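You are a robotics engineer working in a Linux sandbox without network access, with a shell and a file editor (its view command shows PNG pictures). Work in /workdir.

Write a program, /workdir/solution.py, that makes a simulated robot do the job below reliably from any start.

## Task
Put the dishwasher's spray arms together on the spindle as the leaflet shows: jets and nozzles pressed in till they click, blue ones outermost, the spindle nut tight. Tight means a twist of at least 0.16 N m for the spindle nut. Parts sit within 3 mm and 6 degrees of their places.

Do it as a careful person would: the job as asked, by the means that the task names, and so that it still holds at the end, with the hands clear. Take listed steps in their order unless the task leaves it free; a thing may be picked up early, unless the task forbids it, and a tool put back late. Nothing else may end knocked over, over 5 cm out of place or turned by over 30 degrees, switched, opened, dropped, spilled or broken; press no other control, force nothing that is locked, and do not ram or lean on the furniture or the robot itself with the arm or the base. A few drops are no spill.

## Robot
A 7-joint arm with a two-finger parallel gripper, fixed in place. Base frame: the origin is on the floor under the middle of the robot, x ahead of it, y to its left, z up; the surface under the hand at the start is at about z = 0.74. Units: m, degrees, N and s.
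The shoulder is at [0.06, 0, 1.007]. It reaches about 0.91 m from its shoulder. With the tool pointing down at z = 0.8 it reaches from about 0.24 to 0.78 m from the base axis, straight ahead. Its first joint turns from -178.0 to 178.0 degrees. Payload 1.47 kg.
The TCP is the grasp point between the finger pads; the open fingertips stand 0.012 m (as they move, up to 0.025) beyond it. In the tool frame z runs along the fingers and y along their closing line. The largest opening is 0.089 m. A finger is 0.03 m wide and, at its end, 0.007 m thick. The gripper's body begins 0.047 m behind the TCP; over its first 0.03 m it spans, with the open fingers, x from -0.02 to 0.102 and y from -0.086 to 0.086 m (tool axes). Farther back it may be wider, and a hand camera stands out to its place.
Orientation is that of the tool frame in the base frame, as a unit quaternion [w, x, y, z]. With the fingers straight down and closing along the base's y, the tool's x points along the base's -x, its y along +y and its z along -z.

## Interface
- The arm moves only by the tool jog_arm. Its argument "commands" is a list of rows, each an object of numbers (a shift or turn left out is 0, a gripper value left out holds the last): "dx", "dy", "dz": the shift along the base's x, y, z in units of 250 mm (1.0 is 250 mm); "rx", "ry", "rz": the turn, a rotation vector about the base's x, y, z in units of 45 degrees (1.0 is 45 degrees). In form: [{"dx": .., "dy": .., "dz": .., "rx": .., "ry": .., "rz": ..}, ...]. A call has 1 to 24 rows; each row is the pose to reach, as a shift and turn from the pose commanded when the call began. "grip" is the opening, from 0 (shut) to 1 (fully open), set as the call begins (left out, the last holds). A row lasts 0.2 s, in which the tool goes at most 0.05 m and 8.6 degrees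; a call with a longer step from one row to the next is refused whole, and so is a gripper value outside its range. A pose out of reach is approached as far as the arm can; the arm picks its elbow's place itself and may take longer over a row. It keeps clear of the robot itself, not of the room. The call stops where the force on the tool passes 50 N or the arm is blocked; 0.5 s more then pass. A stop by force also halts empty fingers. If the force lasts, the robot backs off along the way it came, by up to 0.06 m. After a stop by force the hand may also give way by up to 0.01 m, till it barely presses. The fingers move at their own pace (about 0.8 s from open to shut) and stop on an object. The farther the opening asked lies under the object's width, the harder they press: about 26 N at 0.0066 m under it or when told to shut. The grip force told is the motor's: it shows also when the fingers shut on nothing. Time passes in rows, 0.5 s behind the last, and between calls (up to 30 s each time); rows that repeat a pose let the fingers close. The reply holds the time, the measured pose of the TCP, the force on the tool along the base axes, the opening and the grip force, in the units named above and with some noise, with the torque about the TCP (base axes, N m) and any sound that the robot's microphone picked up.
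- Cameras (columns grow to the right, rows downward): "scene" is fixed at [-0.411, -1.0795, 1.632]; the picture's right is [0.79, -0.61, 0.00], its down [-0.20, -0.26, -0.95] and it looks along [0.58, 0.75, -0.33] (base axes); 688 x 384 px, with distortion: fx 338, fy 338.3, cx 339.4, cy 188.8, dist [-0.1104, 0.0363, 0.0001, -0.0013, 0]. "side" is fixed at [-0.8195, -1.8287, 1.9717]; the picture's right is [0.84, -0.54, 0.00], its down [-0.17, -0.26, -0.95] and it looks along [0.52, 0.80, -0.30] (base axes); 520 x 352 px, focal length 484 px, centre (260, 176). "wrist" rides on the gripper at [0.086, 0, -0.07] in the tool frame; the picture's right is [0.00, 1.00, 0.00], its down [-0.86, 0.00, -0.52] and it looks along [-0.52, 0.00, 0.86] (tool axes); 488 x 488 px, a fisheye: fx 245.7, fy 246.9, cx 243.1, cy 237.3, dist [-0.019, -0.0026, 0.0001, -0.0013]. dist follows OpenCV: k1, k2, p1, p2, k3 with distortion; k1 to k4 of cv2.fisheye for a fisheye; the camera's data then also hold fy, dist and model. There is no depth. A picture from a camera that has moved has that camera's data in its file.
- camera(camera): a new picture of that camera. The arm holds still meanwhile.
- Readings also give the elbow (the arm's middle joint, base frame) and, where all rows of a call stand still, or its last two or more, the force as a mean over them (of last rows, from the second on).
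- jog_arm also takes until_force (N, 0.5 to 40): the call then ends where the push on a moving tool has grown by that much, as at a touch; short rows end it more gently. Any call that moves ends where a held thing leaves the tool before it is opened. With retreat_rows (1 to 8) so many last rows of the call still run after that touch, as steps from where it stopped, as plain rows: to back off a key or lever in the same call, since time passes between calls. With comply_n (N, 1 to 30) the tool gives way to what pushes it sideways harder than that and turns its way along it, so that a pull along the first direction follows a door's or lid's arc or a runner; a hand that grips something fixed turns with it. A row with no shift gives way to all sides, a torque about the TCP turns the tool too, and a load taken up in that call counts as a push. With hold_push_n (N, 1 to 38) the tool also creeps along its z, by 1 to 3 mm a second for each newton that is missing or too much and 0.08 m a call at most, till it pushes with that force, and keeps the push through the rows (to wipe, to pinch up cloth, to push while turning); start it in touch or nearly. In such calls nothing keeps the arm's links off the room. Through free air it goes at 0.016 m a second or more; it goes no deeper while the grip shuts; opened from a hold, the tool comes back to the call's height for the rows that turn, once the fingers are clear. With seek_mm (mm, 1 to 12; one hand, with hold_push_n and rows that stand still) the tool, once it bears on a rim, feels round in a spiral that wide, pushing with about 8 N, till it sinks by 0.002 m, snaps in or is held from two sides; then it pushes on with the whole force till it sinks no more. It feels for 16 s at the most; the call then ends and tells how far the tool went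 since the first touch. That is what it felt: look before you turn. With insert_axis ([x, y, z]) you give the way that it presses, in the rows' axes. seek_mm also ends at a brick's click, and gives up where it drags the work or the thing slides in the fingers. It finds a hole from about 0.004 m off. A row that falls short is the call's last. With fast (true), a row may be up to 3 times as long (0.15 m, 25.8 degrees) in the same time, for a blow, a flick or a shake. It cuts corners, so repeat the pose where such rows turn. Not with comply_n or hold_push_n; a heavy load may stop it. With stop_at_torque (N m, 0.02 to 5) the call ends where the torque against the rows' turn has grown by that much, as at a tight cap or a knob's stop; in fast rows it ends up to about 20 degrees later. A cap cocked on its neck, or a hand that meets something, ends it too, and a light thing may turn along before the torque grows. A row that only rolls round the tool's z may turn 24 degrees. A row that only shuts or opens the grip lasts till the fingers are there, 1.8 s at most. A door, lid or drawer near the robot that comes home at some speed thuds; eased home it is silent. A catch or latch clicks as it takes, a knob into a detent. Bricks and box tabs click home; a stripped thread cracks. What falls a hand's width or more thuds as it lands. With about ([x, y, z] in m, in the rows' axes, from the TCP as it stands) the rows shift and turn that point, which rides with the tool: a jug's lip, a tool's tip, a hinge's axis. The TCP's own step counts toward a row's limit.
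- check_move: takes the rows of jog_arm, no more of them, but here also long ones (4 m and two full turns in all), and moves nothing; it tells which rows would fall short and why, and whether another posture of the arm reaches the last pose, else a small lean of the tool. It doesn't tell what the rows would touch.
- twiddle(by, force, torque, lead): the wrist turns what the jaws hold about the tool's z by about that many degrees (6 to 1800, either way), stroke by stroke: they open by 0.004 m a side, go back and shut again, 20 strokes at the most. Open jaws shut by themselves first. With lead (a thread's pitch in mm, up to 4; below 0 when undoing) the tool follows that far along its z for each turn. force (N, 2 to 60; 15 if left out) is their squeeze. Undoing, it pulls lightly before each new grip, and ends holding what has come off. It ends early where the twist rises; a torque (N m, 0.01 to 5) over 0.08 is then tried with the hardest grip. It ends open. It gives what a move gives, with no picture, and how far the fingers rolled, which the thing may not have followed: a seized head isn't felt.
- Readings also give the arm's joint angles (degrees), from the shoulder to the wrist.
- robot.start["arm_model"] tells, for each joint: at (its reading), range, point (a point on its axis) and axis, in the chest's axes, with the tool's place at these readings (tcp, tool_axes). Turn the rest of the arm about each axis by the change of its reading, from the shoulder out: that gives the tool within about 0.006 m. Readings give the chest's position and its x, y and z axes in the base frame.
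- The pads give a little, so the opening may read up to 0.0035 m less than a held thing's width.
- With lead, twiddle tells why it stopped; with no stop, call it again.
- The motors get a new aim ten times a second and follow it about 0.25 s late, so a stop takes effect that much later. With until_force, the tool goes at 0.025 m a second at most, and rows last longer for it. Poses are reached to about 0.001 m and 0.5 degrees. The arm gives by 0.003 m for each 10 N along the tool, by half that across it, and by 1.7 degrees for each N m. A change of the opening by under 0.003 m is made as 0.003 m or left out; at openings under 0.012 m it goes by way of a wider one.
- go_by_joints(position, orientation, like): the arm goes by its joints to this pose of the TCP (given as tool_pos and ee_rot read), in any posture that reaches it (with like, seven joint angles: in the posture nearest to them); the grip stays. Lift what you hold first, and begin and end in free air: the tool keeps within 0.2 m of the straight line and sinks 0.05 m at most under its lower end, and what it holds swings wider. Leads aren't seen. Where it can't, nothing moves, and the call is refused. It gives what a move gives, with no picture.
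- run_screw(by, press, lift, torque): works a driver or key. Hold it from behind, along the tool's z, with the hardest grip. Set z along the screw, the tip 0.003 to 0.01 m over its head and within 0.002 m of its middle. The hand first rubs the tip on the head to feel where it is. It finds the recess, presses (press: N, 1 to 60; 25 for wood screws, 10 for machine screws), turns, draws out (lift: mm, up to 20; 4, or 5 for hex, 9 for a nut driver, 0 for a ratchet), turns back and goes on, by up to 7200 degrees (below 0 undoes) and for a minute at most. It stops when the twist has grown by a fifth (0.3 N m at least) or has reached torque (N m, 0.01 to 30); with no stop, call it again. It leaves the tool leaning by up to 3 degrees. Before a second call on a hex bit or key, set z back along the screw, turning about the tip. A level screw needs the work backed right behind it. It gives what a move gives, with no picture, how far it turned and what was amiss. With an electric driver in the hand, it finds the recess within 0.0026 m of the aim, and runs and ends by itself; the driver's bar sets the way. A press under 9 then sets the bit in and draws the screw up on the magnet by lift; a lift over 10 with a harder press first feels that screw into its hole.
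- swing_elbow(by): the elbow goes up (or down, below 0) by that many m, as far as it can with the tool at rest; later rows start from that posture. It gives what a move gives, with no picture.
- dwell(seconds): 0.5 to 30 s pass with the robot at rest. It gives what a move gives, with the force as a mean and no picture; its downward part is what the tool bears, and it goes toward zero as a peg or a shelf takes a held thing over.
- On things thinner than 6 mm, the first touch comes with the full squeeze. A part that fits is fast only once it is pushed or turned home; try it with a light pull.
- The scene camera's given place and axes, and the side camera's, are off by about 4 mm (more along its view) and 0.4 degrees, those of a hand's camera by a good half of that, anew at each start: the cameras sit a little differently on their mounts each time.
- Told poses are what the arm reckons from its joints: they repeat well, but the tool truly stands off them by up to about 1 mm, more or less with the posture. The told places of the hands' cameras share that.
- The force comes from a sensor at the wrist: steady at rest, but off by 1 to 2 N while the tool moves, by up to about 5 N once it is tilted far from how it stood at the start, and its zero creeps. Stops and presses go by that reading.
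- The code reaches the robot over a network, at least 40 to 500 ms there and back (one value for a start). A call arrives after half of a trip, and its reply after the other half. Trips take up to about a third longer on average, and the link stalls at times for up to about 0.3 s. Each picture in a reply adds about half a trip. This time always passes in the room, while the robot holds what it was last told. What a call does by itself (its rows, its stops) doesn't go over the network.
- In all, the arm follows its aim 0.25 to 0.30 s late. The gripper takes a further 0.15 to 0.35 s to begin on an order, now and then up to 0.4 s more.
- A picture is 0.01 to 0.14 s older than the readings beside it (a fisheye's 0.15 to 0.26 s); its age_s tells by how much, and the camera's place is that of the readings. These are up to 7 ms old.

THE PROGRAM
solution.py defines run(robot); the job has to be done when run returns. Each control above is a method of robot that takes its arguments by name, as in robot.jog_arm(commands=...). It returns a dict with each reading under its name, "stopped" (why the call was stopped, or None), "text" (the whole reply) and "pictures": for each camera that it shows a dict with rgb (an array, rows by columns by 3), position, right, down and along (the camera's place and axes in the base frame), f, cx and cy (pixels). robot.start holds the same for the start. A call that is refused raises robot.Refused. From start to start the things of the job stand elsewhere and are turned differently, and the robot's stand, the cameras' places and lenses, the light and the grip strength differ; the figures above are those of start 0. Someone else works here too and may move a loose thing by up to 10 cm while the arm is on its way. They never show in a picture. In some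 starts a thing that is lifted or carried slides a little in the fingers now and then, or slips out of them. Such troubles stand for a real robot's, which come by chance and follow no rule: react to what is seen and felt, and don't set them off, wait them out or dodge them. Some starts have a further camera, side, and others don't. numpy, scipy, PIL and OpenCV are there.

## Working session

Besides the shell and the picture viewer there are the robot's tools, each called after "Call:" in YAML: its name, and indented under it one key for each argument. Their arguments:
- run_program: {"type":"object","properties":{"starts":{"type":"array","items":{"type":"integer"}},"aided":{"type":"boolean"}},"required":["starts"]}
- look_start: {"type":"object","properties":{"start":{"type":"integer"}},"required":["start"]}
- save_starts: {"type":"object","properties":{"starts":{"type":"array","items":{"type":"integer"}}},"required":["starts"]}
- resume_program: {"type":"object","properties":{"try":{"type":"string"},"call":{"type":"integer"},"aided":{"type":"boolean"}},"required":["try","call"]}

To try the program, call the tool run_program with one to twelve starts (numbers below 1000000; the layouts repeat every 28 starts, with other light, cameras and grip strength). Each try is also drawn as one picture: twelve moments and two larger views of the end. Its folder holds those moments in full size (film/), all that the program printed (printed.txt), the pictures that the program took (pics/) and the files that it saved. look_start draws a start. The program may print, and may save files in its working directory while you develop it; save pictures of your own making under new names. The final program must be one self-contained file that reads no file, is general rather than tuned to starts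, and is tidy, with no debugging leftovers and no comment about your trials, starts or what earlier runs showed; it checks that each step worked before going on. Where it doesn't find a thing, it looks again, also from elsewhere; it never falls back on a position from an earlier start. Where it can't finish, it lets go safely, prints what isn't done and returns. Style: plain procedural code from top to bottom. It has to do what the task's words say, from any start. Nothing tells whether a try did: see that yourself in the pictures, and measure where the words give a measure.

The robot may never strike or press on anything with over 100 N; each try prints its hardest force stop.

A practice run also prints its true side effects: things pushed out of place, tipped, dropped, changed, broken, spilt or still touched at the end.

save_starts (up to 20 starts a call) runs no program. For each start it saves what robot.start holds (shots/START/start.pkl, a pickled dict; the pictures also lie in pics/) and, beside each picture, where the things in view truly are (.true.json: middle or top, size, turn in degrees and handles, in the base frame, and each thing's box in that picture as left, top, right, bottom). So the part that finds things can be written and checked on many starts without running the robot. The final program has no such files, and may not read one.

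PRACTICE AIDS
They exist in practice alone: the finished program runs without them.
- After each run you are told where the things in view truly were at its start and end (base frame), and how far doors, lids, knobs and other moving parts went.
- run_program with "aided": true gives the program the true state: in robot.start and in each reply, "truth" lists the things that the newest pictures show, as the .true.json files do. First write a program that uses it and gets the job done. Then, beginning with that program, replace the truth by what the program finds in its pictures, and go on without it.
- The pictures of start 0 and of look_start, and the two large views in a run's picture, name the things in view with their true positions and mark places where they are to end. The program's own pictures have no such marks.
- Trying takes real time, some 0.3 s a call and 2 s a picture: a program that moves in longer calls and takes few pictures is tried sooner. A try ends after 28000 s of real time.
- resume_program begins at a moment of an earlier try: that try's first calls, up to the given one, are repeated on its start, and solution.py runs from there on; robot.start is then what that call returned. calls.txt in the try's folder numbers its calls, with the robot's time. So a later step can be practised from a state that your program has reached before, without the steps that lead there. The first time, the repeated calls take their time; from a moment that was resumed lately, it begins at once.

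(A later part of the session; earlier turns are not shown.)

```bash
cd /workdir; cat src/a_head.py src/b_arm.py src/g_move.py
```

```text
"""Assembles the dishwasher's spray arms on their spindle, guided by the wrist camera and the wrist's force."""
import itertools

import cv2
import numpy as np
from scipy import ndimage
from scipy.spatial.transform import Rotation

MM = 0.001
TABLE = 0.74
EYE3 = np.eye(3)
X, Y, Z = EYE3


class Trouble(Exception):
    """A step that did not work out."""


class Refusal(Trouble):
    """An order that the robot did not take, or could not follow to its end."""


# ---------------------------------------------------------------- geometry

def unit(v):
    return v / np.maximum(np.linalg.norm(v, axis=-1, keepdims=True), 1e-12)


def norm(v):
    return np.linalg.norm(v, axis=-1)


def rot(axis, degrees):
    """Rotation matrices about the x (0), y (1) or z (2) axis."""
    angle = np.radians(np.asarray(degrees, float))
    i, j = (axis + 1) % 3, (axis + 2) % 3
    R = np.zeros(angle.shape + (3, 3))
    R[..., axis, axis] = 1
    R[..., i, i] = R[..., j, j] = np.cos(angle)
    R[..., j, i], R[..., i, j] = np.sin(angle), -np.sin(angle)
    return R


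def turned(vector):
    return Rotation.from_rotvec(vector, degrees=True).as_matrix()


def turn_of(R):
    return Rotation.from_matrix(R).as_rotvec(degrees=True)


def heading(v):
    return float(np.degrees(np.arctan2(v[1], v[0])))


def angle_between(a, b):
    return float(np.degrees(np.arccos(np.clip(unit(a) @ unit(b), -1, 1))))


def wrapped(degrees):
    return (degrees + 180) % 360 - 180


def tool(yaw, pitch=0.0, roll=0.0):
    """The tool pointing down with its camera toward yaw; pitch leans the fingers that way too."""
    return rot(2, yaw) @ rot(0, roll) @ rot(1, 180 - pitch) @ rot(2, 180)


def lying(yaw, tilt=0.0):
    """A jet on its side with its stem toward yaw, raised by tilt."""
    return rot(2, yaw) @ rot(1, -90 - tilt)


# ---------------------------------------------------------------- the arm's joints

SHOULDER = np.array([0.06, 0, 1.007])
UPPER_ARM, FOREARM, HAND = np.array([[0.0525, 0, 0.293], [-0.0775, 0, 0.3425], [-0.076, 0, 0.2468]])
LOWEST, HIGHEST = np.array([[-175, -116, -175, -3, -175, -95, -175], [175, 118, 175, 181, 175, 178, 175]])


def forward(q):
    """The TCP, the tool's axes and balls' centres along the forearm, for joint angles q."""
    upper = rot(2, q[..., 0]) @ rot(1, q[..., 1]) @ rot(2, q[..., 2])
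    fore = upper @ rot(1, q[..., 3])
    hand = fore @ rot(2, q[..., 4]) @ rot(1, q[..., 5])
    elbow = SHOULDER + upper @ UPPER_ARM
    wrist = elbow + fore @ FOREARM
    back, across = -0.07 * fore[..., 2], 0.05 * hand[..., 1]
    links = [wrist, wrist + across, wrist - across, wrist + back, wrist + 2 * back, wrist + 3 * back, (wrist + 3 * back + elbow) / 2, elbow]
    return wrist + hand @ HAND, hand @ rot(2, q[..., 6] + 180), np.stack(links, -2)


def postures(p, R):
    """All joint angles that reach a pose, with the last joint taken in small steps."""
    q7 = np.arange(-171.0, 172, 3)
    hand = R @ rot(2, -q7 - 180)
    span = p - hand @ HAND - SHOULDER
    a, b = norm(UPPER_ARM), norm(FOREARM)
    cosine = (norm(span) ** 2 - a * a - b * b) / (2 * a * b)
    q4 = np.degrees(np.arccos(np.clip(cosine, -1, 1)) + np.arctan2(UPPER_ARM[0], UPPER_ARM[2]) - np.arctan2(FOREARM[0], FOREARM[2]))
    bend = rot(1, q4)
    chord, n = unit(UPPER_ARM + bend @ FOREARM), unit(span)
    own = np.stack([chord, np.cross(Y, chord), np.broadcast_to(Y, chord.shape)], -1)
    fore = np.einsum('nij,ni->nj', own, bend[:, :, 2])
    along = np.sum(hand[:, :, 1] * n, 1)
    u = unit(hand[:, :, 1] - along[:, None] * n)
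    k = -fore[:, 0] * along / (fore[:, 1] * np.sqrt(np.maximum(1 - along ** 2, 1e-12)) + 1e-15)
    found = []
    for side in (1, -1):
        m = k[:, None] * u + side * np.sqrt(np.maximum(1 - k * k, 0))[:, None] * np.cross(n, u)
        upper = np.stack([n, m, np.cross(n, m)], -1) @ own.transpose(0, 2, 1)
        rest = (upper @ bend).transpose(0, 2, 1) @ hand
        for s in (1, -1):
            q = np.degrees([np.arctan2(s * upper[:, 1, 2], s * upper[:, 0, 2]), s * np.arccos(np.clip(upper[:, 2, 2], -1, 1)),
                            np.arctan2(s * upper[:, 2, 1], -s * upper[:, 2, 0]), np.radians(q4),
                            np.arctan2(-rest[:, 0, 1], rest[:, 1, 1]), np.arctan2(-rest[:, 2, 0], rest[:, 2, 2]), np.radians(q7)])
            found.append(q.T[(np.abs(cosine) < 1) & (np.abs(k) < 1)])
    q = np.concatenate(found)
    return q[np.all((q > LOWEST) & (q < HIGHEST), 1)]


def arm_gap(q, among):
    return clearance(forward(q)[2], np.array([50, 45, 45, 55, 55, 55, 60, 70]) * MM, among)


def best_posture(p, R, among, near=None, pull=1 / 150):
    """The posture for a pose that keeps best clear of joint limits, straight joints and the room, and its strain."""
    q = postures(p, R)
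    if not len(q):
        return None, np.inf
    room = np.minimum(q - LOWEST, HIGHEST - q)
    room[:, 3] = np.minimum(q[:, 3] + 2, room[:, 3] + 15)
    strain = (np.sum((np.maximum(45 - room, 0) / 20) ** 2, 1) + (np.maximum(30 - np.abs(q[:, 5]), 0) / 12) ** 2
              + (np.maximum(50 - q[:, 3], 0) / 8) ** 2 + (q[:, 2] / 70) ** 2 + (q[:, 0] / 120) ** 2 + 1.5 * (q[:, 5] < 0)
              + (np.minimum(forward(q)[2][:, -1, 0] - 0.03, 0) / 0.025) ** 2)
    detour = np.zeros(len(q)) if near is None else norm(q - near) * pull
    few = np.argsort(strain + detour)[:30]
    q, strain, detour = q[few], strain[few], detour[few]
    strain = strain + (np.maximum(0.035 - arm_gap(q, among), 0) / 0.007) ** 2
    best = (strain + detour).argmin()
    return q[best], float(strain[best])


# ---------------------------------------------------------------- moving

def listen(reply):
    """Notes the click of a jet or a nozzle going home, and the pop of one coming out again."""
    heard = ' '.join(text for text in reply.get('text', '').split('\n') if text.startswith('heard'))
    WORLD['clicked'] = (WORLD['clicked'] or 'snap' in heard) and 'pop' not in heard
    return reply


def command(name, aim=None, **arguments):
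    """Gives the robot one order and keeps its readings, and the pose that the next rows will count from."""
    robot = WORLD['robot']
    try:
        WORLD['now'] = reply = listen(getattr(robot, name)(**arguments))
    except robot.Refused as refusal:
        raise Refusal(f'the robot refused {name}: {refusal}') from None
    WORLD['aim'] = aim if aim and not reply['stopped'] else pose()
    return reply


def pose():
    w, x, y, z = WORLD['now']['ee_rot']
    return np.array(WORLD['now']['tool_pos']), Rotation.from_quat([x, y, z, w]).as_matrix()


def joints():
    return np.array(WORLD['now']['joint angles'])


def look():
    return make_view(listen(WORLD['robot'].camera(camera='wrist'))['pictures']['wrist'], pose()[0], WORLD['now']['width'])


def row(shift=np.zeros(3), turn=np.zeros(3)):
    return dict(zip(('dx', 'dy', 'dz', 'rx', 'ry', 'rz'), map(float, np.r_[shift / 0.25, turn / 45])))


def grip(width):
    return command('jog_arm', WORLD['aim'], commands=[row()], grip=float(np.clip(width / WIDEST, 0, 1)))['width']


def line(p, R=None, step=0.04, **options):
    """Goes straight to a pose. With until_force a touch may end it early; then the answer is True."""
    R, corrected = WORLD['aim'][1] if R is None else R, False
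    while True:
        start, facing = WORLD['aim']
        shift, turn = p - start, turn_of(R @ facing.T)
        needed = int(max(1, np.ceil(norm(shift) / step), np.ceil(norm(turn) / 8)))
        count = min(needed, 23)
        rows = [row(shift * i / needed, turn * i / needed) for i in [*range(1, count + 1), count]]
        aim = start + shift * count / needed, turned(turn * count / needed) @ facing
        stopped = command('jog_arm', aim, commands=rows, **options)['stopped']
        if stopped and 'until_force' in options and 'force' in stopped:
            return True
        error = norm(pose()[0] - aim[0])
        if stopped:
            raise Trouble(stopped)
        if error > (0.005 if corrected else 0.015) + 0.0015 * options.get('until_force', 0):
            WORLD['aim'] = pose()
            raise Refusal('the arm fell short of its aim')
        if error > 0.0018 and not corrected and not options:
            WORLD['aim'], corrected = pose(), True
        elif count == needed:
            return False


def bear_down(rows, push, **options):
    """Runs rows while the tool pushes down with this much more than the wrist reads in free air."""
    return command('jog_arm', commands=rows, hold_push_n=float(np.clip(push + WORLD['unloaded'][2], 1, 38)), insert_axis=[0, 0, -1], **options)


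def slide(by, push):
    """Shifts the tool sideways while it bears down, till it is there, sinks or is held back.

    Friction makes it lag, so it is led on by what it has really gone.
    """
    start, lead = pose()[0], WORLD['aim'][0] - pose()[0]
    for _ in range(5):
        rest, drag = (start + by - pose()[0]) * [1, 1, 0], (WORLD['unloaded'] - WORLD['now']['wrist_force']) @ unit(by)
        if norm(rest) < 0.5 * MM or pose()[0][2] < start[2] - 0.003 or drag > 3.2:
            break
        rest = unit(rest) * min(norm(rest), 0.003)
        count, lead = int(norm(rest) / 0.0007) + 1, lead + rest
        if bear_down([row(rest * min(i / count, 1)) for i in range(1, count + 3)], push)['stopped']:
            return
    command('jog_arm', commands=[row((pose()[0] - start - lead) * [1, 1, 0])] * 2)


def seek(push, width):
    """Bears down and feels round in a spiral till the held part sinks."""
    bear_down([row()] * 2, push, seek_mm=width)


def by_joints(q):
    """Turns all joints evenly toward a posture, for as long as the tool stays near a straight line; True once it is there."""
    for share in (1, 0.5, 0.25, 0.1):
        leg = joints() + share * (q - joints())
        path, (p, R, _) = forward(np.linspace(joints(), leg, 21))[0], forward(leg)
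        if norm(path - np.linspace(path[0], p, 21)).max() < 0.12 and path[:, 2].min() > min(path[0, 2], p[2]) - 0.03:
            x, y, z, w = map(float, Rotation.from_matrix(R).as_quat())
            try:
                stopped = command('go_by_joints', (p, R), position=p.tolist(), orientation=[w, x, y, z], like=leg.tolist())['stopped']
            except Refusal:
                continue
            if stopped or norm(pose()[0] - p) > 0.01:
                raise Trouble(stopped or 'the arm fell short of its aim')
            return share == 1
    line(p, R)
    return False


def high_postures(a, b):
    """Postures scattered about the way between two others that hold the hand high and in front of the robot."""
    chance = np.random.default_rng(0)
    q = np.clip(a + chance.random((400, 1)) * (b - a) + chance.normal(0, 30, (400, 7)), LOWEST + 15, HIGHEST - 15)
    p, _, links = forward(q)
    return q[(p[:, 2] > 1.0) & (p[:, 0] > 0.3) & (links[:, -1, 0] > SHOULDER[0])][:60]


def route(p, R, q, may_rise):
    """A way from here to a posture that keeps the arm, the hand and its load clear of everything, rising as far as it takes.

    Returns the place to rise to in a straight line, if any, and the postures to pass by the joints.
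    """
    among, (start, turn), held, now = solids(), pose(), WORLD['held'], joints()
    hand = hand_balls(WORLD['now']['width'])
    balls = np.vstack([hand, part_balls(held)]) if held else hand

    def way_out(at, facing, near, height):
        if height < at[2] + 0.003:
            return near
        for inward in (0, 0.4, 1, 2):
            end = at + (height - at[2]) * (Z - inward * unit(at * [1, 1, 0]))
            posture = best_posture(end, facing, among, near, 1 / 10)[0]
            gaps = hand_gap(np.linspace(at, end, 15), facing, hand, among)
            if posture is not None and norm(posture - near) < 75 and posture[3] > min(near[3], 40) and gaps.min() > min(gaps[0], 0.004) - MM:
                return posture
        return None

    def sweep_gap(a, b):
        path = np.linspace(a, b, int(np.abs(b - a).max() / 2) + 3)
        return min(hand_gap(*forward(path)[:2], balls, among).min(), arm_gap(path, among).min())

    heights = (0, 0.86, 0.9, 0.94, 1.0, 1.06)
    outs, ins = [way_out(start, turn, now, z * may_rise) for z in heights], [way_out(p, R, q, z) for z in heights]
    middle, tucked = (np.array([heading(start + p), lean, 0, 105 - lean, 0, 70, (now[6] + q[6]) / 2]) for lean in (15, -15))
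    ends = sorted({(id(a), id(b)): (i + j, a, b) for i, a in enumerate(outs) for j, b in enumerate(ins)
                   if a is not None and b is not None}.values(), key=lambda end: end[0])
    ways = [(margin, [first, *via, last]) for margin, via in ((0.028, []), (0.028, [middle]), (0.028, [tucked]), (0.015, []), (0.015, [tucked]))
            for _, first, last in ends]
    ways += [(0.015, [first, via, ends[-1][2]]) for via in high_postures(now, tucked) for first in (now, ends[-1][1])]
    for margin, stops in ways:
        if all(sweep_gap(a, b) > margin for a, b in zip(stops, stops[1:])):
            return None if stops[0] is now else forward(stops[0])[0], stops[1:]
    gaps = hand_gap(start + np.linspace(0, 0.04, 5)[:, None] * Z, turn, hand, among)
    if may_rise and start[2] < heights[-2] and gaps.min() > min(gaps[0] - MM, 0):
        return start + 0.04 * Z, []
    raise Trouble('there is no clear way')


def travel(p, R, q=None):
    """Goes to a pose in free air. The way is checked anew after each leg, as the arm has a say in its posture."""
    q = best_posture(p, R, solids(), joints())[0] if q is None else q
    if q is None:
        raise Trouble('a pose is out of reach')
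    may_rise = True
    for _ in range(14):
        rise, stops = route(p, R, q, may_rise)
        if rise is not None:
            try:
                line(rise)
            except Refusal:
                may_rise = False
        elif by_joints(stops[0]) and len(stops) == 1:
            if stops[0] is not q:
                line(p, R)
            return
    raise Trouble('the arm does not get there')
```

```bash
cd /workdir; cat src/j_job.py | sed -n 1,330p
```

```text
# ---------------------------------------------------------------- taking and laying down

STACK = {'ring': 35, 'wide arm': 45, 'spacer': 69, 'narrow arm': 93, 'nut': 119}
HEADINGS = {'wide arm': 90, 'narrow arm': 60}


def loose_parts(kind=None):
    return [part for part in WORLD['parts'] if not part.get('mounted') and kind in (None, part['kind'])]


def level_frame(part):
    """A frame on the part's middle that only turns about the vertical, as far as the part's shape shows that turn."""
    axis = part['R'][:, 0] if part['kind'] in ARMS else part['R'][:, 2] if is_lying(part) else X
    return np.r_[middle_of(part)[:2], 0], rot(2, heading(axis))


def follow(grasp, before, part):
    """The grasp, shifted and turned as the part has been found to be."""
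    (a, A), (b, B) = level_frame(before), level_frame(part)
    return dict(grasp, p=b + B @ A.T @ (grasp['p'] - a), R=B @ A.T @ grasp['R'])


def look_again(part, view):
    """Brings a part and the small ones around it up to date; one that has gone calls for a new survey."""
    if part['kind'] in ARMS:
        freedoms = resting_freedoms(part['kind'], part['R'])
        part['p'], part['R'], support = fit(part['kind'], part['p'], part['R'], [view], freedoms, (6, 4, 3, 2, 1.5))
        note('arm again', support)
        if support < 0.5:
            forget(part)
    refresh(view, middle_of(part), 0.06)
    if not any(part is other for other in WORLD['parts']):
        raise Trouble(f"the {part['kind']} is no longer where it was")


def take(part, grasp):
    """Picks a part up. If it does not lie as was thought, that is noted and the answer is False."""
    note('TAKE', part['kind'], middle_of(part) / MM, 'axis', part['R'][:, 2], 'tool', grasp['R'][:, 2], 'total', grasp['total'], grasp['skew'])
    if abs(WORLD['now']['width'] - grasp['open']) > 0.002:
        grip(grasp['open'])
    travel(grasp['p'] + HOVER * Z, grasp['R'], grasp['q'])
    before, above = dict(part), look()
    look_again(part, above)
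    if norm(middle_of(part) - middle_of(before)) > 0.005 or angle_between(part['R'][:, 2], before['R'][:, 2]) > 15:
        note('changed', middle_of(part) / MM, part['R'][:, 2])
        return False
    grasp, others = follow(grasp, before, part), [s for s in solids([part]) if s is not WORLD['fixed']['table']]
    if hand_gap(grasp['p'] + np.linspace(0, HOVER, 7)[:, None] * Z, grasp['R'], hand_balls(grasp['open']), others).min() < -0.0003:
        note('no room')
        return False
    line(grasp['p'] + 0.035 * Z, grasp['R'])
    touched = line(grasp['p'], grasp['R'], step=0.005, until_force=5)
    if pose()[0][2] > grasp['p'][2] + 0.003:
        WORLD['failed'].append((grasp['p'], grasp['R']))
        raise Trouble(f"the hand does not get down to the {part['kind']}")
    before, beside = dict(part), look()
    beside['clear'] = beside['open']
    freedoms = resting_freedoms(part['kind'], part['R']) + shifts(MM, Z)
    support = fit(part['kind'], part['p'], part['R'], [beside], freedoms)[2]
    p, R, _ = fit(part['kind'], part['p'], part['R'], [above, beside], freedoms)
    note('beside', support, (p - part['p']) / MM, angle_between(part['R'][:, 2], R[:, 2]))
    shows = support > 0.35 and norm((p - part['p'])[:2]) < 0.003
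    if shows:
        part.update(p=p, R=R)
        grasp = follow(grasp, before, part)
        if not touched and norm(grasp['p'] - WORLD['aim'][0]) > 0.7 * MM:
            line(grasp['p'], grasp['R'])
    if shows or any(norm(grasp['p'] - tried) < 0.03 for tried, _ in WORLD['failed']):
        if (0.012 if grasp['skew'] else grasp['width'] - 0.004) < grip(0) < grasp['width'] + 0.003:
            forget(part)
            WORLD['held'] = dict(gripped(part, *pose()), width=WORLD['now']['width'])
            line(WORLD['aim'][0] + HOVER * Z)
            return True
        grip(grasp['open'])
    WORLD['failed'].append((grasp['p'], grasp['R']))
    line(pose()[0] + HOVER * Z)
    look_again(part, look())
    return False


def held_pose():
    p, R = pose()
    return p + R @ WORLD['held']['p'], R @ WORLD['held']['R']


def let_go(play=0.008):
    WORLD['held'] = None
    grip(WORLD['now']['width'] + play)


def seat_on_spindle(kind):
    return dict(p=WORLD['spindle'] + STACK[kind] * MM * Z, R=rot(2, HEADINGS.get(kind, 0)), rise=(142 - STACK[kind]) * MM,
                sag=0, tilt=EYE3)


def seat_in_arm(arm, hole):
    """A hole in a mounted arm that lies level. Under a push there the arm tips on its hub, so that the hole sags and tilts outward."""
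    sizes, outward = ARMS[arm['kind']], arm['R'][:, 0] * np.sign(hole[0])
    raised = arm['slope'] * hole[0] + abs(arm['slope']) * sizes['hub'] * MM
    return dict(p=arm['p'] + arm['R'] @ hole, R=arm['R'], raised=raised, rise=0.025 + max(raised, 0), outward=outward,
                sag=sizes['tips'] * (abs(hole[0]) - sizes['hub'] * MM), tilt=swing(Z, Z + sizes['tips'] * outward))


def arms_to_come(kind):
    """The solids of the arms, with their jets, that go on the spindle before a part of this kind has its turn."""
    earlier = list(COUNTS)[:list(COUNTS).index(kind)]
    return [solid for arm in ARMS if arm in earlier and not mounted_part(arm)
            for solid in solids_of(dict(seat_on_spindle(arm), kind=arm, filled=holes_of(arm)))]


def ways_to_lay(held):
    """Poses of the tool that lay a held part on free table in front of the spindle, the nearest first."""
    kind, axis, down = held['kind'], held['R'][:, 2], held['down']
    if kind in PLUGS and abs(axis @ down) > 0.5:
        down = unit(Z - axis * axis[2] + 1e-3 * X)
    elif kind not in PLUGS and abs(axis[2]) > 0.5:
        down = axis * np.sign(axis[2])
    if down[2] < 0.6:
        down = 0.6 * Z + 0.8 * unit(down * [1, 1, 0])
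    (x, y, _), (here, facing) = WORLD['spindle'], pose()
    spots = level_grid((0.38, y - 0.36), (x - 0.06, y + 0.37), 0.02, TABLE).reshape(-1, 3)
    others, body, ways = [s for s in solids() if s is not WORLD['fixed']['table']], part_balls(held), []
    for yaw in range(0, 360, 30):
        R = tool(yaw) @ swing(down, Z)
        lowest = (np.vstack([hull_of_part(held), fingertips(held['width'])]) @ R.T)[:, 2].min()
        places = spots - R @ middle_of(held) * [1, 1, 0] - lowest * Z
        room = hand_gap(places, R, body, others)
        cost = (norm(places - here) / 0.2 + norm(turn_of(R @ facing.T)) / 120 + (0.05 - room) / 0.015
                + np.maximum(np.abs(norm(spots[:, :2]) - 0.52) - 0.08, 0) / 0.04 + np.maximum(spots[:, 0] - x + 0.14, 0) / 0.04)
        ways += [(c, p, R) for c, p, gap in zip(cost, places, room) if gap > 0.012]
    return sorted(ways, key=lambda way: way[0])


def lay_down():
    """Lays the held part where the hand can get at it later on."""
    held, among = WORLD['held'], solids()
    later, balls = among + arms_to_come(held['kind']), np.vstack([hand_balls(held['width'] + 0.014), part_balls(held)])
    above = [solid for solid in later if solid is not WORLD['fixed']['table']]
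    for _, p, R in ways_to_lay(held)[:400]:
        if hand_gap(p + np.linspace(0, 0.1, 6)[:, None] * Z, R, balls, above).min() < 0.008:
            continue
        if any(norm(p - spot) < 0.05 for spot in WORLD['taken']):
            continue
        q, strain = strain_at(p, R, among, 0.035, joints())
        laid = dict(held, p=p + R @ held['p'], R=R @ held['R'])
        if strain < 4 and plan(laid, later):
            break
    else:
        raise Trouble(f"there is no free place for the {held['kind']}")
    travel(p + 0.035 * Z, R, q)
    view = look()
    measure_held(view)
    refresh(view, middle_of(laid), 0.05)
    if hand_gap(p, R, balls, [s for part in loose_parts() for s in solids_of(part)]) > 0.002:
        line(p - 0.002 * Z, R, step=0.004, until_force=5)
    if pose()[0][2] > p[2] + (0.006 if len(WORLD['taken']) < 2 else 0.02):
        WORLD['taken'].append(p)
        raise Trouble('something has been put in the way')
    WORLD['taken'] = []
    p, R = held_pose()
    let_go(0.012)
    WORLD['parts'].append(dict(kind=held['kind'], p=p, R=R, merit=0))
    line(pose()[0] + 0.04 * Z)


def turn_arm(arm, headings):
    """Takes a mounted arm by one end and turns it, and with it what lies on it, to the first of these headings that the hand can manage."""
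    axle, width, end = np.r_[arm['p'][:2], 0], girth(arm['kind']), (ARMS[arm['kind']]['reach'] - 20) * MM
    among, fixed, ways = solids([arm]), solids([arm, *stacked_on(arm)]), []
    hand, lifts = hand_balls(width + 0.016), np.linspace(0, 0.04, 3)[:, None] * Z
    for to in headings:
        by = wrapped(2 * (to - heading(arm['R'][:, 0]))) / 2
        sweep = rot(2, np.linspace(0, by, int(abs(by) / 8) + 2))
        for x, yaw, pitch in itertools.product((0.08, -0.08, 0.11, -0.11, end, -end), (0, 180), (0, 25, -10)):
            R = tool(heading(arm['R'][:, 0]) + yaw, pitch)
            p = arm['p'] + arm['R'] @ [x, 0, 0.008 + min(arm['slope'] * x, 0)] - R[:, 2] * tip_of(width)
            path, facings = axle + sweep @ (p - axle), sweep @ R
            if min(hand_gap(p + lifts, R, hand, among).min(), hand_gap(path + lifts[:, None], facings, hand, fixed).min()) > 0.003:
                q, strain = strain_at(p, R, among, 0.04, joints())
                final, last = best_posture(path[-1], facings[-1], fixed, q, 1 / 10)
                if q is not None and last < STRAIN and norm(final - q) < 30 + 1.5 * abs(by):
                    ways.append((max(strain, last) + abs(pitch) / 20 - 10 * abs(x), path, facings, q))
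        if ways:
            break
    else:
        raise Trouble(f"the hand cannot turn the {arm['kind']}")
    _, path, facings, q = min(ways, key=lambda way: way[0])
    grip(width + 0.016)
    travel(path[0] + 0.04 * Z, facings[0], q)
    if line(path[0], step=0.005, until_force=5) or abs(grip(0) - width) > 0.003:
        raise Trouble(f"the {arm['kind']} could not be taken")
    for p, R in zip(path[1:], facings[1:]):
        line(p, R)
    for part in [arm, *stacked_on(arm)]:
        part['R'] = sweep[-1] @ part['R']
    grip(width + 0.016)
    line(path[-1] + 0.04 * Z)
    doubt_arms()
    look_at_arms()


def uncover(arm):
    """Turns a mounted arm off the strip of table that it hides."""
    turn_arm(arm, heading(arm['R'][:, 0]) + np.array([45, -45]))


def any_grasp(part, among):
    """A grasp that will do to lay a part elsewhere: if need be askew, or with the arm near its limits."""
    for limit, skew in itertools.product((STRAIN, 1.8 * STRAIN), (False, True)[:1 + is_lying(part)]):
        grasp = plan(part, among, skew=skew, limit=limit)
        if grasp:
            return grasp
    return None


def hindrances(part):
    """The loose parts close to a part; first those without which the hand could get at it."""
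    gaps = [(clearance(middle_of(part)[None], 0, solids_of(other)), other) for other in loose_parts() if other is not part]
    near = [other for gap, other in sorted(gaps, key=lambda pair: pair[0]) if gap < 0.05]
    return sorted(near, key=lambda other: not any_grasp(part, solids([part, other])))


def move_aside(part):
    """Lays a part elsewhere; if the hand cannot get at it, what is in the way is moved or turned first. False if nothing helps."""
    grasp, arms = any_grasp(part, solids([part])), mounted_arms()
    if not grasp and arms and any_grasp(part, solids([part, *arms])):
        bearing = heading(middle_of(part) - WORLD['spindle'])
        look_at_arms()
        for arm in arms:
            if abs(wrapped(2 * (heading(arm['R'][:, 0]) - bearing))) < 100:
                turn_arm(arm, bearing + np.array([90, 60, -60, 45, -45]))
        grasp = any_grasp(part, solids([part]))
    for thing in [part] if grasp else hindrances(part):
        grasp = grasp or any_grasp(thing, solids([thing]))
        if grasp:
            if take(thing, grasp):
                lay_down()
            return True
    return False


def square_arms():
    """Turns the mounted arms to the headings that the leaflet shows."""
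    for arm in mounted_arms():
        if abs(wrapped(2 * (heading(arm['R'][:, 0]) - HEADINGS[arm['kind']]))) > 2 * 3:
            turn_arm(arm, [HEADINGS[arm['kind']]])


def clear_the_way():
    """Lays aside the parts that the arms would put out of reach once they are on the spindle."""
    for _ in range(20):
        for part in loose_parts():
            if part['kind'] != 'wide arm' and not part.get('handy'):
                grasp = plan(part, solids([part]) + arms_to_come(part['kind']))
                part['handy'] = bool(grasp) and (grasp['total'] < 3 or grasp['total'] < (plan(part, solids([part])) or grasp)['total'] + 1.5)
                if not part['handy'] and move_aside(part):
                    break
                part['handy'] = True
        else:
            return


def fetch(kind, seat):
    """Takes a part of this kind in a grasp that suits its seat; one that lies badly is first laid elsewhere."""
    for _ in range(6):
        parts = sorted(loose_parts(kind), key=lambda part: abs(norm(part['p'][:2]) - 0.52))
        if not parts:
            if WORLD['failures'] > 1 and mounted_arms():
                uncover(mounted_arms()[0])
            raise Trouble(f'no {kind} is to be seen')
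        for part in parts:
            grasp = plan_direct(part, seat, solids([part]))
            if grasp:
                break
        if not grasp:
            if not any(map(move_aside, parts)):
                WORLD['failed'] = []
                raise Trouble(f'the hand cannot get at the {kind}')
            square_arms()
        elif take(part, grasp):
            return
    raise Trouble(f'no {kind} could be taken')


# ---------------------------------------------------------------- putting parts in place

def measure_held(view):
    """Measures how the held part sits in the fingers: as before, slid by its weight or by a push, or swung between the pads."""
    held = WORLD['held']
    kind, p, R = held['kind'], held['p'], held['R']
    seen = dict(view, eye=WORLD['eye'], axes=WORLD['axes'], clear=view['open'])
    ray, square = unit(middle_of(held) - WORLD['eye']), shifts(0.4 * MM, Y) + turns(1, X, Z)
    tries = [fit(kind, p, R, [seen], shifts(MM, np.cross(ray, Y)) + shifts(0.2 * MM, ray) + turns(1, Y) + square)]
    for way, slides in ((-Z @ view['R'], (0, 3, 6, 9)), (held['down'], (3, 6, 9)), (R[:, 2], (3, 6, 9, 12))):
        way = unit(way * [1, 0, 1])
        freedoms = shifts(2 * MM, way) + shifts(0.5 * MM, np.cross(way, Y)) + turns(3, Y) + square
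        tries += [fit(kind, p + slide * MM * way, R, [seen], freedoms) for slide in slides]
    for turn in rot(1, (12, -12, 24, -24, 36, -36, 50, -50)) if kind in PLUGS else ():
        freedoms = shifts(1.5 * MM, np.cross(ray, Y)) + shifts(0.5 * MM, ray) + turns(5, Y) + square
        tries.append(fit(kind, p + 0.006 * (R - turn @ R)[:, 2], turn @ R, [seen], freedoms))
    p, R, support = max(tries, key=lambda t: t[2] - (t is not tries[0]) * (0.1 + norm(t[0] - held['p']) / 0.04))
    note('held', held['kind'], np.array([t[2] for t in tries]), (p - held['p']) / MM, turn_of(R @ held['R'].T), 'at', p / MM, R[:, 2] * 100)
    sure = support > (0.45 if kind in PLUGS else 0.2)
    if sure:
        held['p'], held['R'] = p, R
    note(check_held())
    return sure


def hover(held, seat):
    """Brings a held part, or a face of the fingers, over a seat. False if the hand has no room there."""
    ways = deliveries(held, seat, solids(), -0.0005, 1.5 * STRAIN)
    if ways:
        _, R, q = min(ways, key=lambda way: way[0] + norm(way[2] - joints()) / 150)
        travel(*hand_for(held, seat['p'] + seat['rise'] * Z, R), q)
        WORLD['unloaded'] = np.array(WORLD['now']['wrist_force'])
    return bool(ways)


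def carry(seat):
    """Brings the held part over its seat, and returns a picture from there that shows it as it was thought to be."""
    held = WORLD['held']
    for _ in range(3):
        if not hover(held, seat):
            raise Trouble(f"the {held['kind']} cannot be brought to its place in this grasp")
        before, view = dict(held), look()
        if measure_held(view) and norm(held['p'] - before['p']) < 0.003 and angle_between(held['R'][:, 2], before['R'][:, 2]) < 4:
            return view
    raise Trouble(f"the {held['kind']} has shifted in the fingers")
```

```bash
cd /workdir; cat src/j_job.py | sed -n 331,640p
```

```text
def aimed(held, p, axis=Z):
    """The tool's pose that puts a held part at p with its axis along the given one, by the least turn."""
    R = WORLD['aim'][1] @ held['R']
    return hand_for(held, p, swing(R[:, 2], axis) @ R)


def height_over(p):
    return held_pose()[0][2] - p[2]


def lower(by, force, step=0.003):
    """Goes down till something bears with this force."""
    return line(WORLD['aim'][0] - by * Z, step=step, until_force=force)


def thread_on(kind):
    """Lowers a ring, an arm or a sleeve down the spindle till it bears on its seat."""
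    seat = seat_on_spindle(kind)
    fetch(kind, seat)
    carry(seat)
    line(*aimed(WORLD['held'], seat['p'] + (seat['rise'] - 0.008) * Z))
    for _ in range(4):
        lower(height_over(seat['p']) + 0.008, 7, 0.005)
        note('seated', (held_pose()[0] - seat['p']) / MM)
        if height_over(seat['p']) < 0.012:
            turn = wrapped(2 * (heading(held_pose()[1][:, 0]) - heading(seat['R'][:, 0]))) / 2
            WORLD['parts'].append(dict(kind=kind, p=seat['p'], R=rot(2, turn) @ seat['R'], mounted=True, slope=0, filled=[], standing=[]))
            let_go(0.012)
            line(pose()[0] + 0.03 * Z)
            return
        seek(6, 4)
    raise Trouble(f'the {kind} sticks on the spindle')


def standing_proud(kind, arm, hole, views):
    """How far a jet or a nozzle stands proud of its hole; None if there is none."""
    seat, tilt = seat_in_arm(arm, hole), arm['R'] @ rot(1, -np.degrees(arm['slope']))
    base = seat['p'] + seat['raised'] * Z + hole[2] * (tilt[:, 2] - Z)
    PROFILES['head'], RIMS['head'] = PROFILES[kind][3:], RIMS[kind]
    freedoms = shifts(0.7 * MM, X, Y) + shifts(1.5 * MM, Z) + turns(2, X, Y)
    p, _, support = max((fit('head', base + h * MM * Z, tilt, close_views(views, base, 2), freedoms) for h in (0, 2.5, 5, 7.5)), key=lambda t: t[2])
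    note('proud', kind, support, (p - base) / MM)
    return p[2] - base[2] if support > 0.52 else None


def push_home(kind, arm, hole):
    """Presses a jet or a nozzle that stands in its hole with the shut fingers, with their ends or their side."""
    top = PROFILES[kind][-1][1] * MM
    faces = [dict(kind=kind, p=(tip_of(0) + top) * Z, R=rot(0, 180)), dict(kind=kind, p=np.array([-0.0145 - top, 0, tip_of(0) - 0.01]), R=rot(1, 90))]
    grip(0)
    for force in (22, 29, 36):
        seat = seat_in_arm(arm, hole)
        face = next((face for face in faces if hover(face, dict(seat, rise=seat['rise'] + 0.01))), None)
        if not face:
            raise Trouble(f'the hand has no room to press the {kind}')
        measure_arm(arm, [look()])
        seat = seat_in_arm(arm, hole)
        line(*aimed(face, seat['p'] + (seat['rise'] - 0.013) * Z + MM * seat['outward'], seat['tilt'] @ Z))
        lower(0.045, force, 0.002)
        line(pose()[0] + (seat['sag'] + 0.008) * Z, step=0.004)
        line(pose()[0] + 0.025 * Z)
        if WORLD['clicked']:
            return
    proud = standing_proud(kind, arm, hole, look_at_arms())
    if proud is None:
        arm['standing'] = []
    if proud is None or proud > 0.002:
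        raise Trouble(f'the {kind} does not click')


def tip_from(arm, hole):
    """By a new picture, the way from a hole to the tip of the jet or nozzle that presses on the arm, and the camera's ray there."""
    view = look()
    if not measure_held(view):
        raise Trouble(f"the {WORLD['held']['kind']} has shifted in the fingers")
    p, R = arm_pose(arm, [view], [np.sign(hole[0]) * np.degrees(ARMS[arm['kind']]['tips'])])
    at, turn = held_pose()
    tip = at - 0.010 * turn[:, 2]
    note('tip', (tip - p - R @ hole) @ R * [np.sign(hole[0]), np.sign(hole[0]), 1] / MM, 'axis', turn[:, 2] @ R * 57.3)
    return tip - p - R @ hole, tip - view['eye']


def enter(arm, hole, attempt):
    """Brings the held jet or nozzle into its hole; True once it has sunk in.

    A tip that meets the rim of a hole kicks a light arm aside. So a nozzle, and a jet that has missed, is set down on the
    hub's side of the hole, where its push steadies the arm, and is slid outward from there.
    """
    held, seat = WORLD['held'], seat_in_arm(arm, hole)
    axis, short = seat['tilt'] @ Z, 0.004 if attempt or held['kind'] == 'nozzle' else 0
    spot, low = seat['p'] - short * seat['outward'] + 0.010 * axis, seat['p'] - seat['sag'] * Z
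    line(*aimed(held, spot + (seat['rise'] - 0.019) * Z, axis))
    lower(seat['rise'] + seat['sag'], 5 if short else 8)
    note('high', height_over(low) / MM)
    if WORLD['clicked'] or (not short and 0 < height_over(low) < 0.0055):
        return True
    miss, ray = tip_from(arm, hole)
    if miss[2] + height_over(low) < 0.004 and norm(miss[:2]) < 0.005:
        return True
    error = ray * (miss @ axis) / (ray @ axis)
    if norm(error) > 0.006:
        return False
    held['p'], miss = held['p'] - error @ pose()[1], miss - error
    inward, aside = -miss @ seat['outward'], norm(np.cross(miss, seat['outward']))
    note('deck', inward / MM, aside / MM)
    if inward > 0.012 or aside > max(0.6 * inward, MM):
        return False
    deck, least = pose()[0][2], 0.004
    slide(0.3 * MM * seat['outward'] - miss, 3)
    borne = lower(0.012, 5, 0.002)
    if attempt and deck - pose()[0][2] < least:
        seek(8, 3)
        least = 0.0065
    note('drop', (deck - pose()[0][2]) / MM)
    return WORLD['clicked'] or (borne and deck - pose()[0][2] > least)


def set_in(kind, arm, hole):
    """Fetches a jet or a nozzle, sets it into its hole and pushes as hard as the fingers hold it.

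    Without a click it may as well stand on the arm's deck, so it is set in twice more before the fingers let go.
    """
    fetch(kind, seat_in_arm(arm, hole))
    held, pushes = WORLD['held'], 0
    for attempt in range(6):
        measure_arm(arm, [carry(seat_in_arm(arm, hole))])
        seat = seat_in_arm(arm, hole)
        if enter(arm, hole, attempt):
            pushes += 1
            if not WORLD['clicked']:
                lower(0.03, 19, 0.002)
            if WORLD['clicked'] or pushes == 3:
                break
        line(pose()[0] + (seat['rise'] - height_over(seat['p'])) * Z, step=0.006)
    else:
        raise Trouble(f'the {kind} does not find its hole')
    WORLD['held'], arm['standing'] = None, [hole]
    askew = wrapped(2 * (heading(arm['R'][:, 0]) - HEADINGS[arm['kind']])) / 2
    if abs(askew) < 3:
        arm.update(p=seat_on_spindle(arm['kind'])['p'], R=rot(2, -askew) @ arm['R'])
    line(*aimed(held, seat_in_arm(arm, hole)['p']), step=0.005)
    let_go()
    line(WORLD['aim'][0] + 0.03 * Z)


def press_in(kind, arm, hole):
    """Puts a jet or a nozzle into its hole, or goes on with one that stands there, till it has clicked."""
    missing = WORLD['failures'] and len(loose_parts(kind)) < WORLD['todo'].count(kind)
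    if missing and standing_proud(kind, arm, hole, look_at_arms()) is not None:
        arm['standing'] = [hole]
    if not WORLD['clicked'] and not arm['standing']:
        set_in(kind, arm, hole)
    if not WORLD['clicked']:
        push_home(kind, arm, hole)
    arm.update(filled=arm['filled'] + [hole], standing=[])


def nut_height():
    """How high the nut stands on the spindle, by a picture taken between the open fingers; None if it does not show."""
    view, guess = look(), pose()[0][2] - TABLE - tip_of(girth('nut')) - 0.002
    freedoms = shifts(0.5 * MM, X, Y) + shifts(2 * MM, Z) + turns(1, X, Y)
    p, _, support = max((fit('nut', WORLD['spindle'] + (guess + h * MM) * Z, EYE3, [view], freedoms) for h in (0, 3, -3, 6, -6)), key=lambda t: t[2])
    note('nut height', support, (p - WORLD['spindle']) / MM)
    return p[2] - TABLE if support > 0.35 else None


def start_nut():
    """Sets the nut on the spindle's thread."""
    seat = seat_on_spindle('nut')
    fetch('nut', seat)
    carry(seat)
    line(*aimed(WORLD['held'], seat['p'] + 0.011 * Z))
    for _ in range(3):
        lower(height_over(seat['p']) + 0.005, 4, 0.002)
        note('nut', (held_pose()[0] - seat['p']) / MM)
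        if height_over(seat['p']) < 0.0035:
            WORLD['parts'].append(dict(kind='nut', p=seat['p'], R=EYE3, mounted=True, grasp=pose()))
            WORLD['held'] = None
            return
        seek(5, 3)
    raise Trouble('the nut does not go onto the spindle')


def screw_on():
    """Turns the nut down the spindle's thread till it is tight; where it binds or does not catch, it is turned back first."""
    if not mounted_part('nut'):
        start_nut()
    else:
        p, R = mounted_part('nut')['grasp']
        grip(girth('nut') + 0.014)
        travel(p + 0.04 * Z, R)
        line(p - 0.003 * Z, step=0.004, until_force=4)
    before = np.inf
    for _ in range(8):
        tight = 'twist' in (command('twiddle', by=1260, lead=1.25, torque=0.28)['stopped'] or '')
        if WORLD['now']['width'] < girth('nut'):
            forget(mounted_part('nut'))
            raise Trouble('the nut has come off the spindle')
        height = nut_height()
        show('nut')
        if tight and (height is None or height < 0.1145):
            line(pose()[0] + 0.04 * Z)
            return
        if tight or (height is not None and height > max(before - MM, 0.116)):
            command('twiddle', by=-270, lead=-1.25)
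            grip(0)
            lower(0.006, 4, 0.002)
        before = height or before
    raise Trouble('the nut does not get tight')


# ---------------------------------------------------------------- the job

def steps():
    """The leaflet's steps, each as the part's kind and, for a jet or a nozzle, its arm and hole."""
    wide, narrow = holes_of('wide arm'), holes_of('narrow arm')
    return ([('ring', None, None), ('wide arm', None, None)]
            + [('grey jet', 'wide arm', hole) for hole in wide[:4]] + [('blue jet', 'wide arm', hole) for hole in wide[4:]]
            + [('spacer', None, None), ('narrow arm', None, None)]
            + [('nozzle', 'narrow arm', hole) for hole in narrow] + [('nut', None, None)])


def inspect(arm):
    """Looks at a filled arm from above, and tells of any jet or nozzle that does not show in its place."""
    views = look_at_arms()
    for kind, name, hole in steps():
        if name == arm['kind'] and standing_proud(kind, arm, hole, views) is None:
            print(f'a {kind} in the {name} has clicked, but does not show in its place')


def do_step(kind, arm, hole):
    if kind != 'nut' and mounted_part(kind):
        return
    if kind == 'wide arm':
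        clear_the_way()
    if kind in ('spacer', 'nut') and WORLD['failures'] < 2 and not mounted_part(kind):
        inspect(mounted_arms()[-1])
        square_arms()
    if kind == 'nut':
        screw_on()
    elif arm:
        press_in(kind, mounted_part(arm), hole)
    else:
        thread_on(kind)


def free_hand():
    """After a step has gone wrong: lets go of what is fixed, takes the hand up, and lays down what it still carries."""
    command('dwell', seconds=1)
    if WORLD['held'] and (WORLD['clicked'] or WORLD['now']['width'] < WORLD['held']['width'] - 0.004):
        WORLD['held'] = None
    if not WORLD['held'] and WORLD['now']['grip_force'] > 5 and WORLD['now']['width'] > 0.004:
        let_go()
    if pose()[0][2] < TABLE + 0.17:
        line(pose()[0] + 0.03 * Z, step=0.01)
    doubt_arms()
    if WORLD['held']:
        lay_down()


def take_stock(again):
    """Looks over the whole work place, and finds the parts that are still to be put in."""
    if 'spindle' not in WORLD:
        first_look()
    if mounted_arms():
        look_at_arms()
    survey(scan(again))
    note(overview())


def withdraw():
    """Ends with the hand empty and well above the table."""
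    try:
        free_hand()
    except Trouble:
        if WORLD['held']:
            lower(pose()[0][2] - TABLE, 5, 0.005)
            let_go(0.012)
    travel(*camera_over(0.5, 0, 1.12, 15))


def run(robot):
    WORLD.update(robot=robot, now=robot.start, eye=CAMERA_AT, axes=CAMERA_AXES, parts=[], strange=[], held=None, failed=[], taken=[], clicked=False,
                 failures=0, todo=[step[0] for step in steps()], fixed={'table': block((0.65, 0, TABLE - 0.1), (0.42, 1.5, 0.1))})
    WORLD['aim'] = pose()
    todo, known = steps(), False
    while todo and WORLD['failures'] < 8:
        try:
            if WORLD['failures']:
                free_hand()
            if not known:
                take_stock(max(WORLD['failures'] - 1, 0))
                known = True
            note('STEP', todo[0])
            do_step(*todo[0])
            todo.pop(0)
            WORLD.update(failures=0, clicked=False, todo=[step[0] for step in todo])
        except (Trouble, ValueError) as trouble:
            print(f'{todo[0][0]}: {trouble}')
            WORLD['failures'] += 1
            known = False
    if todo:
        print('not done:', ', '.join(WORLD['todo']))
    try:
        withdraw()
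    except (Trouble, ValueError) as trouble:
        print(trouble)
```

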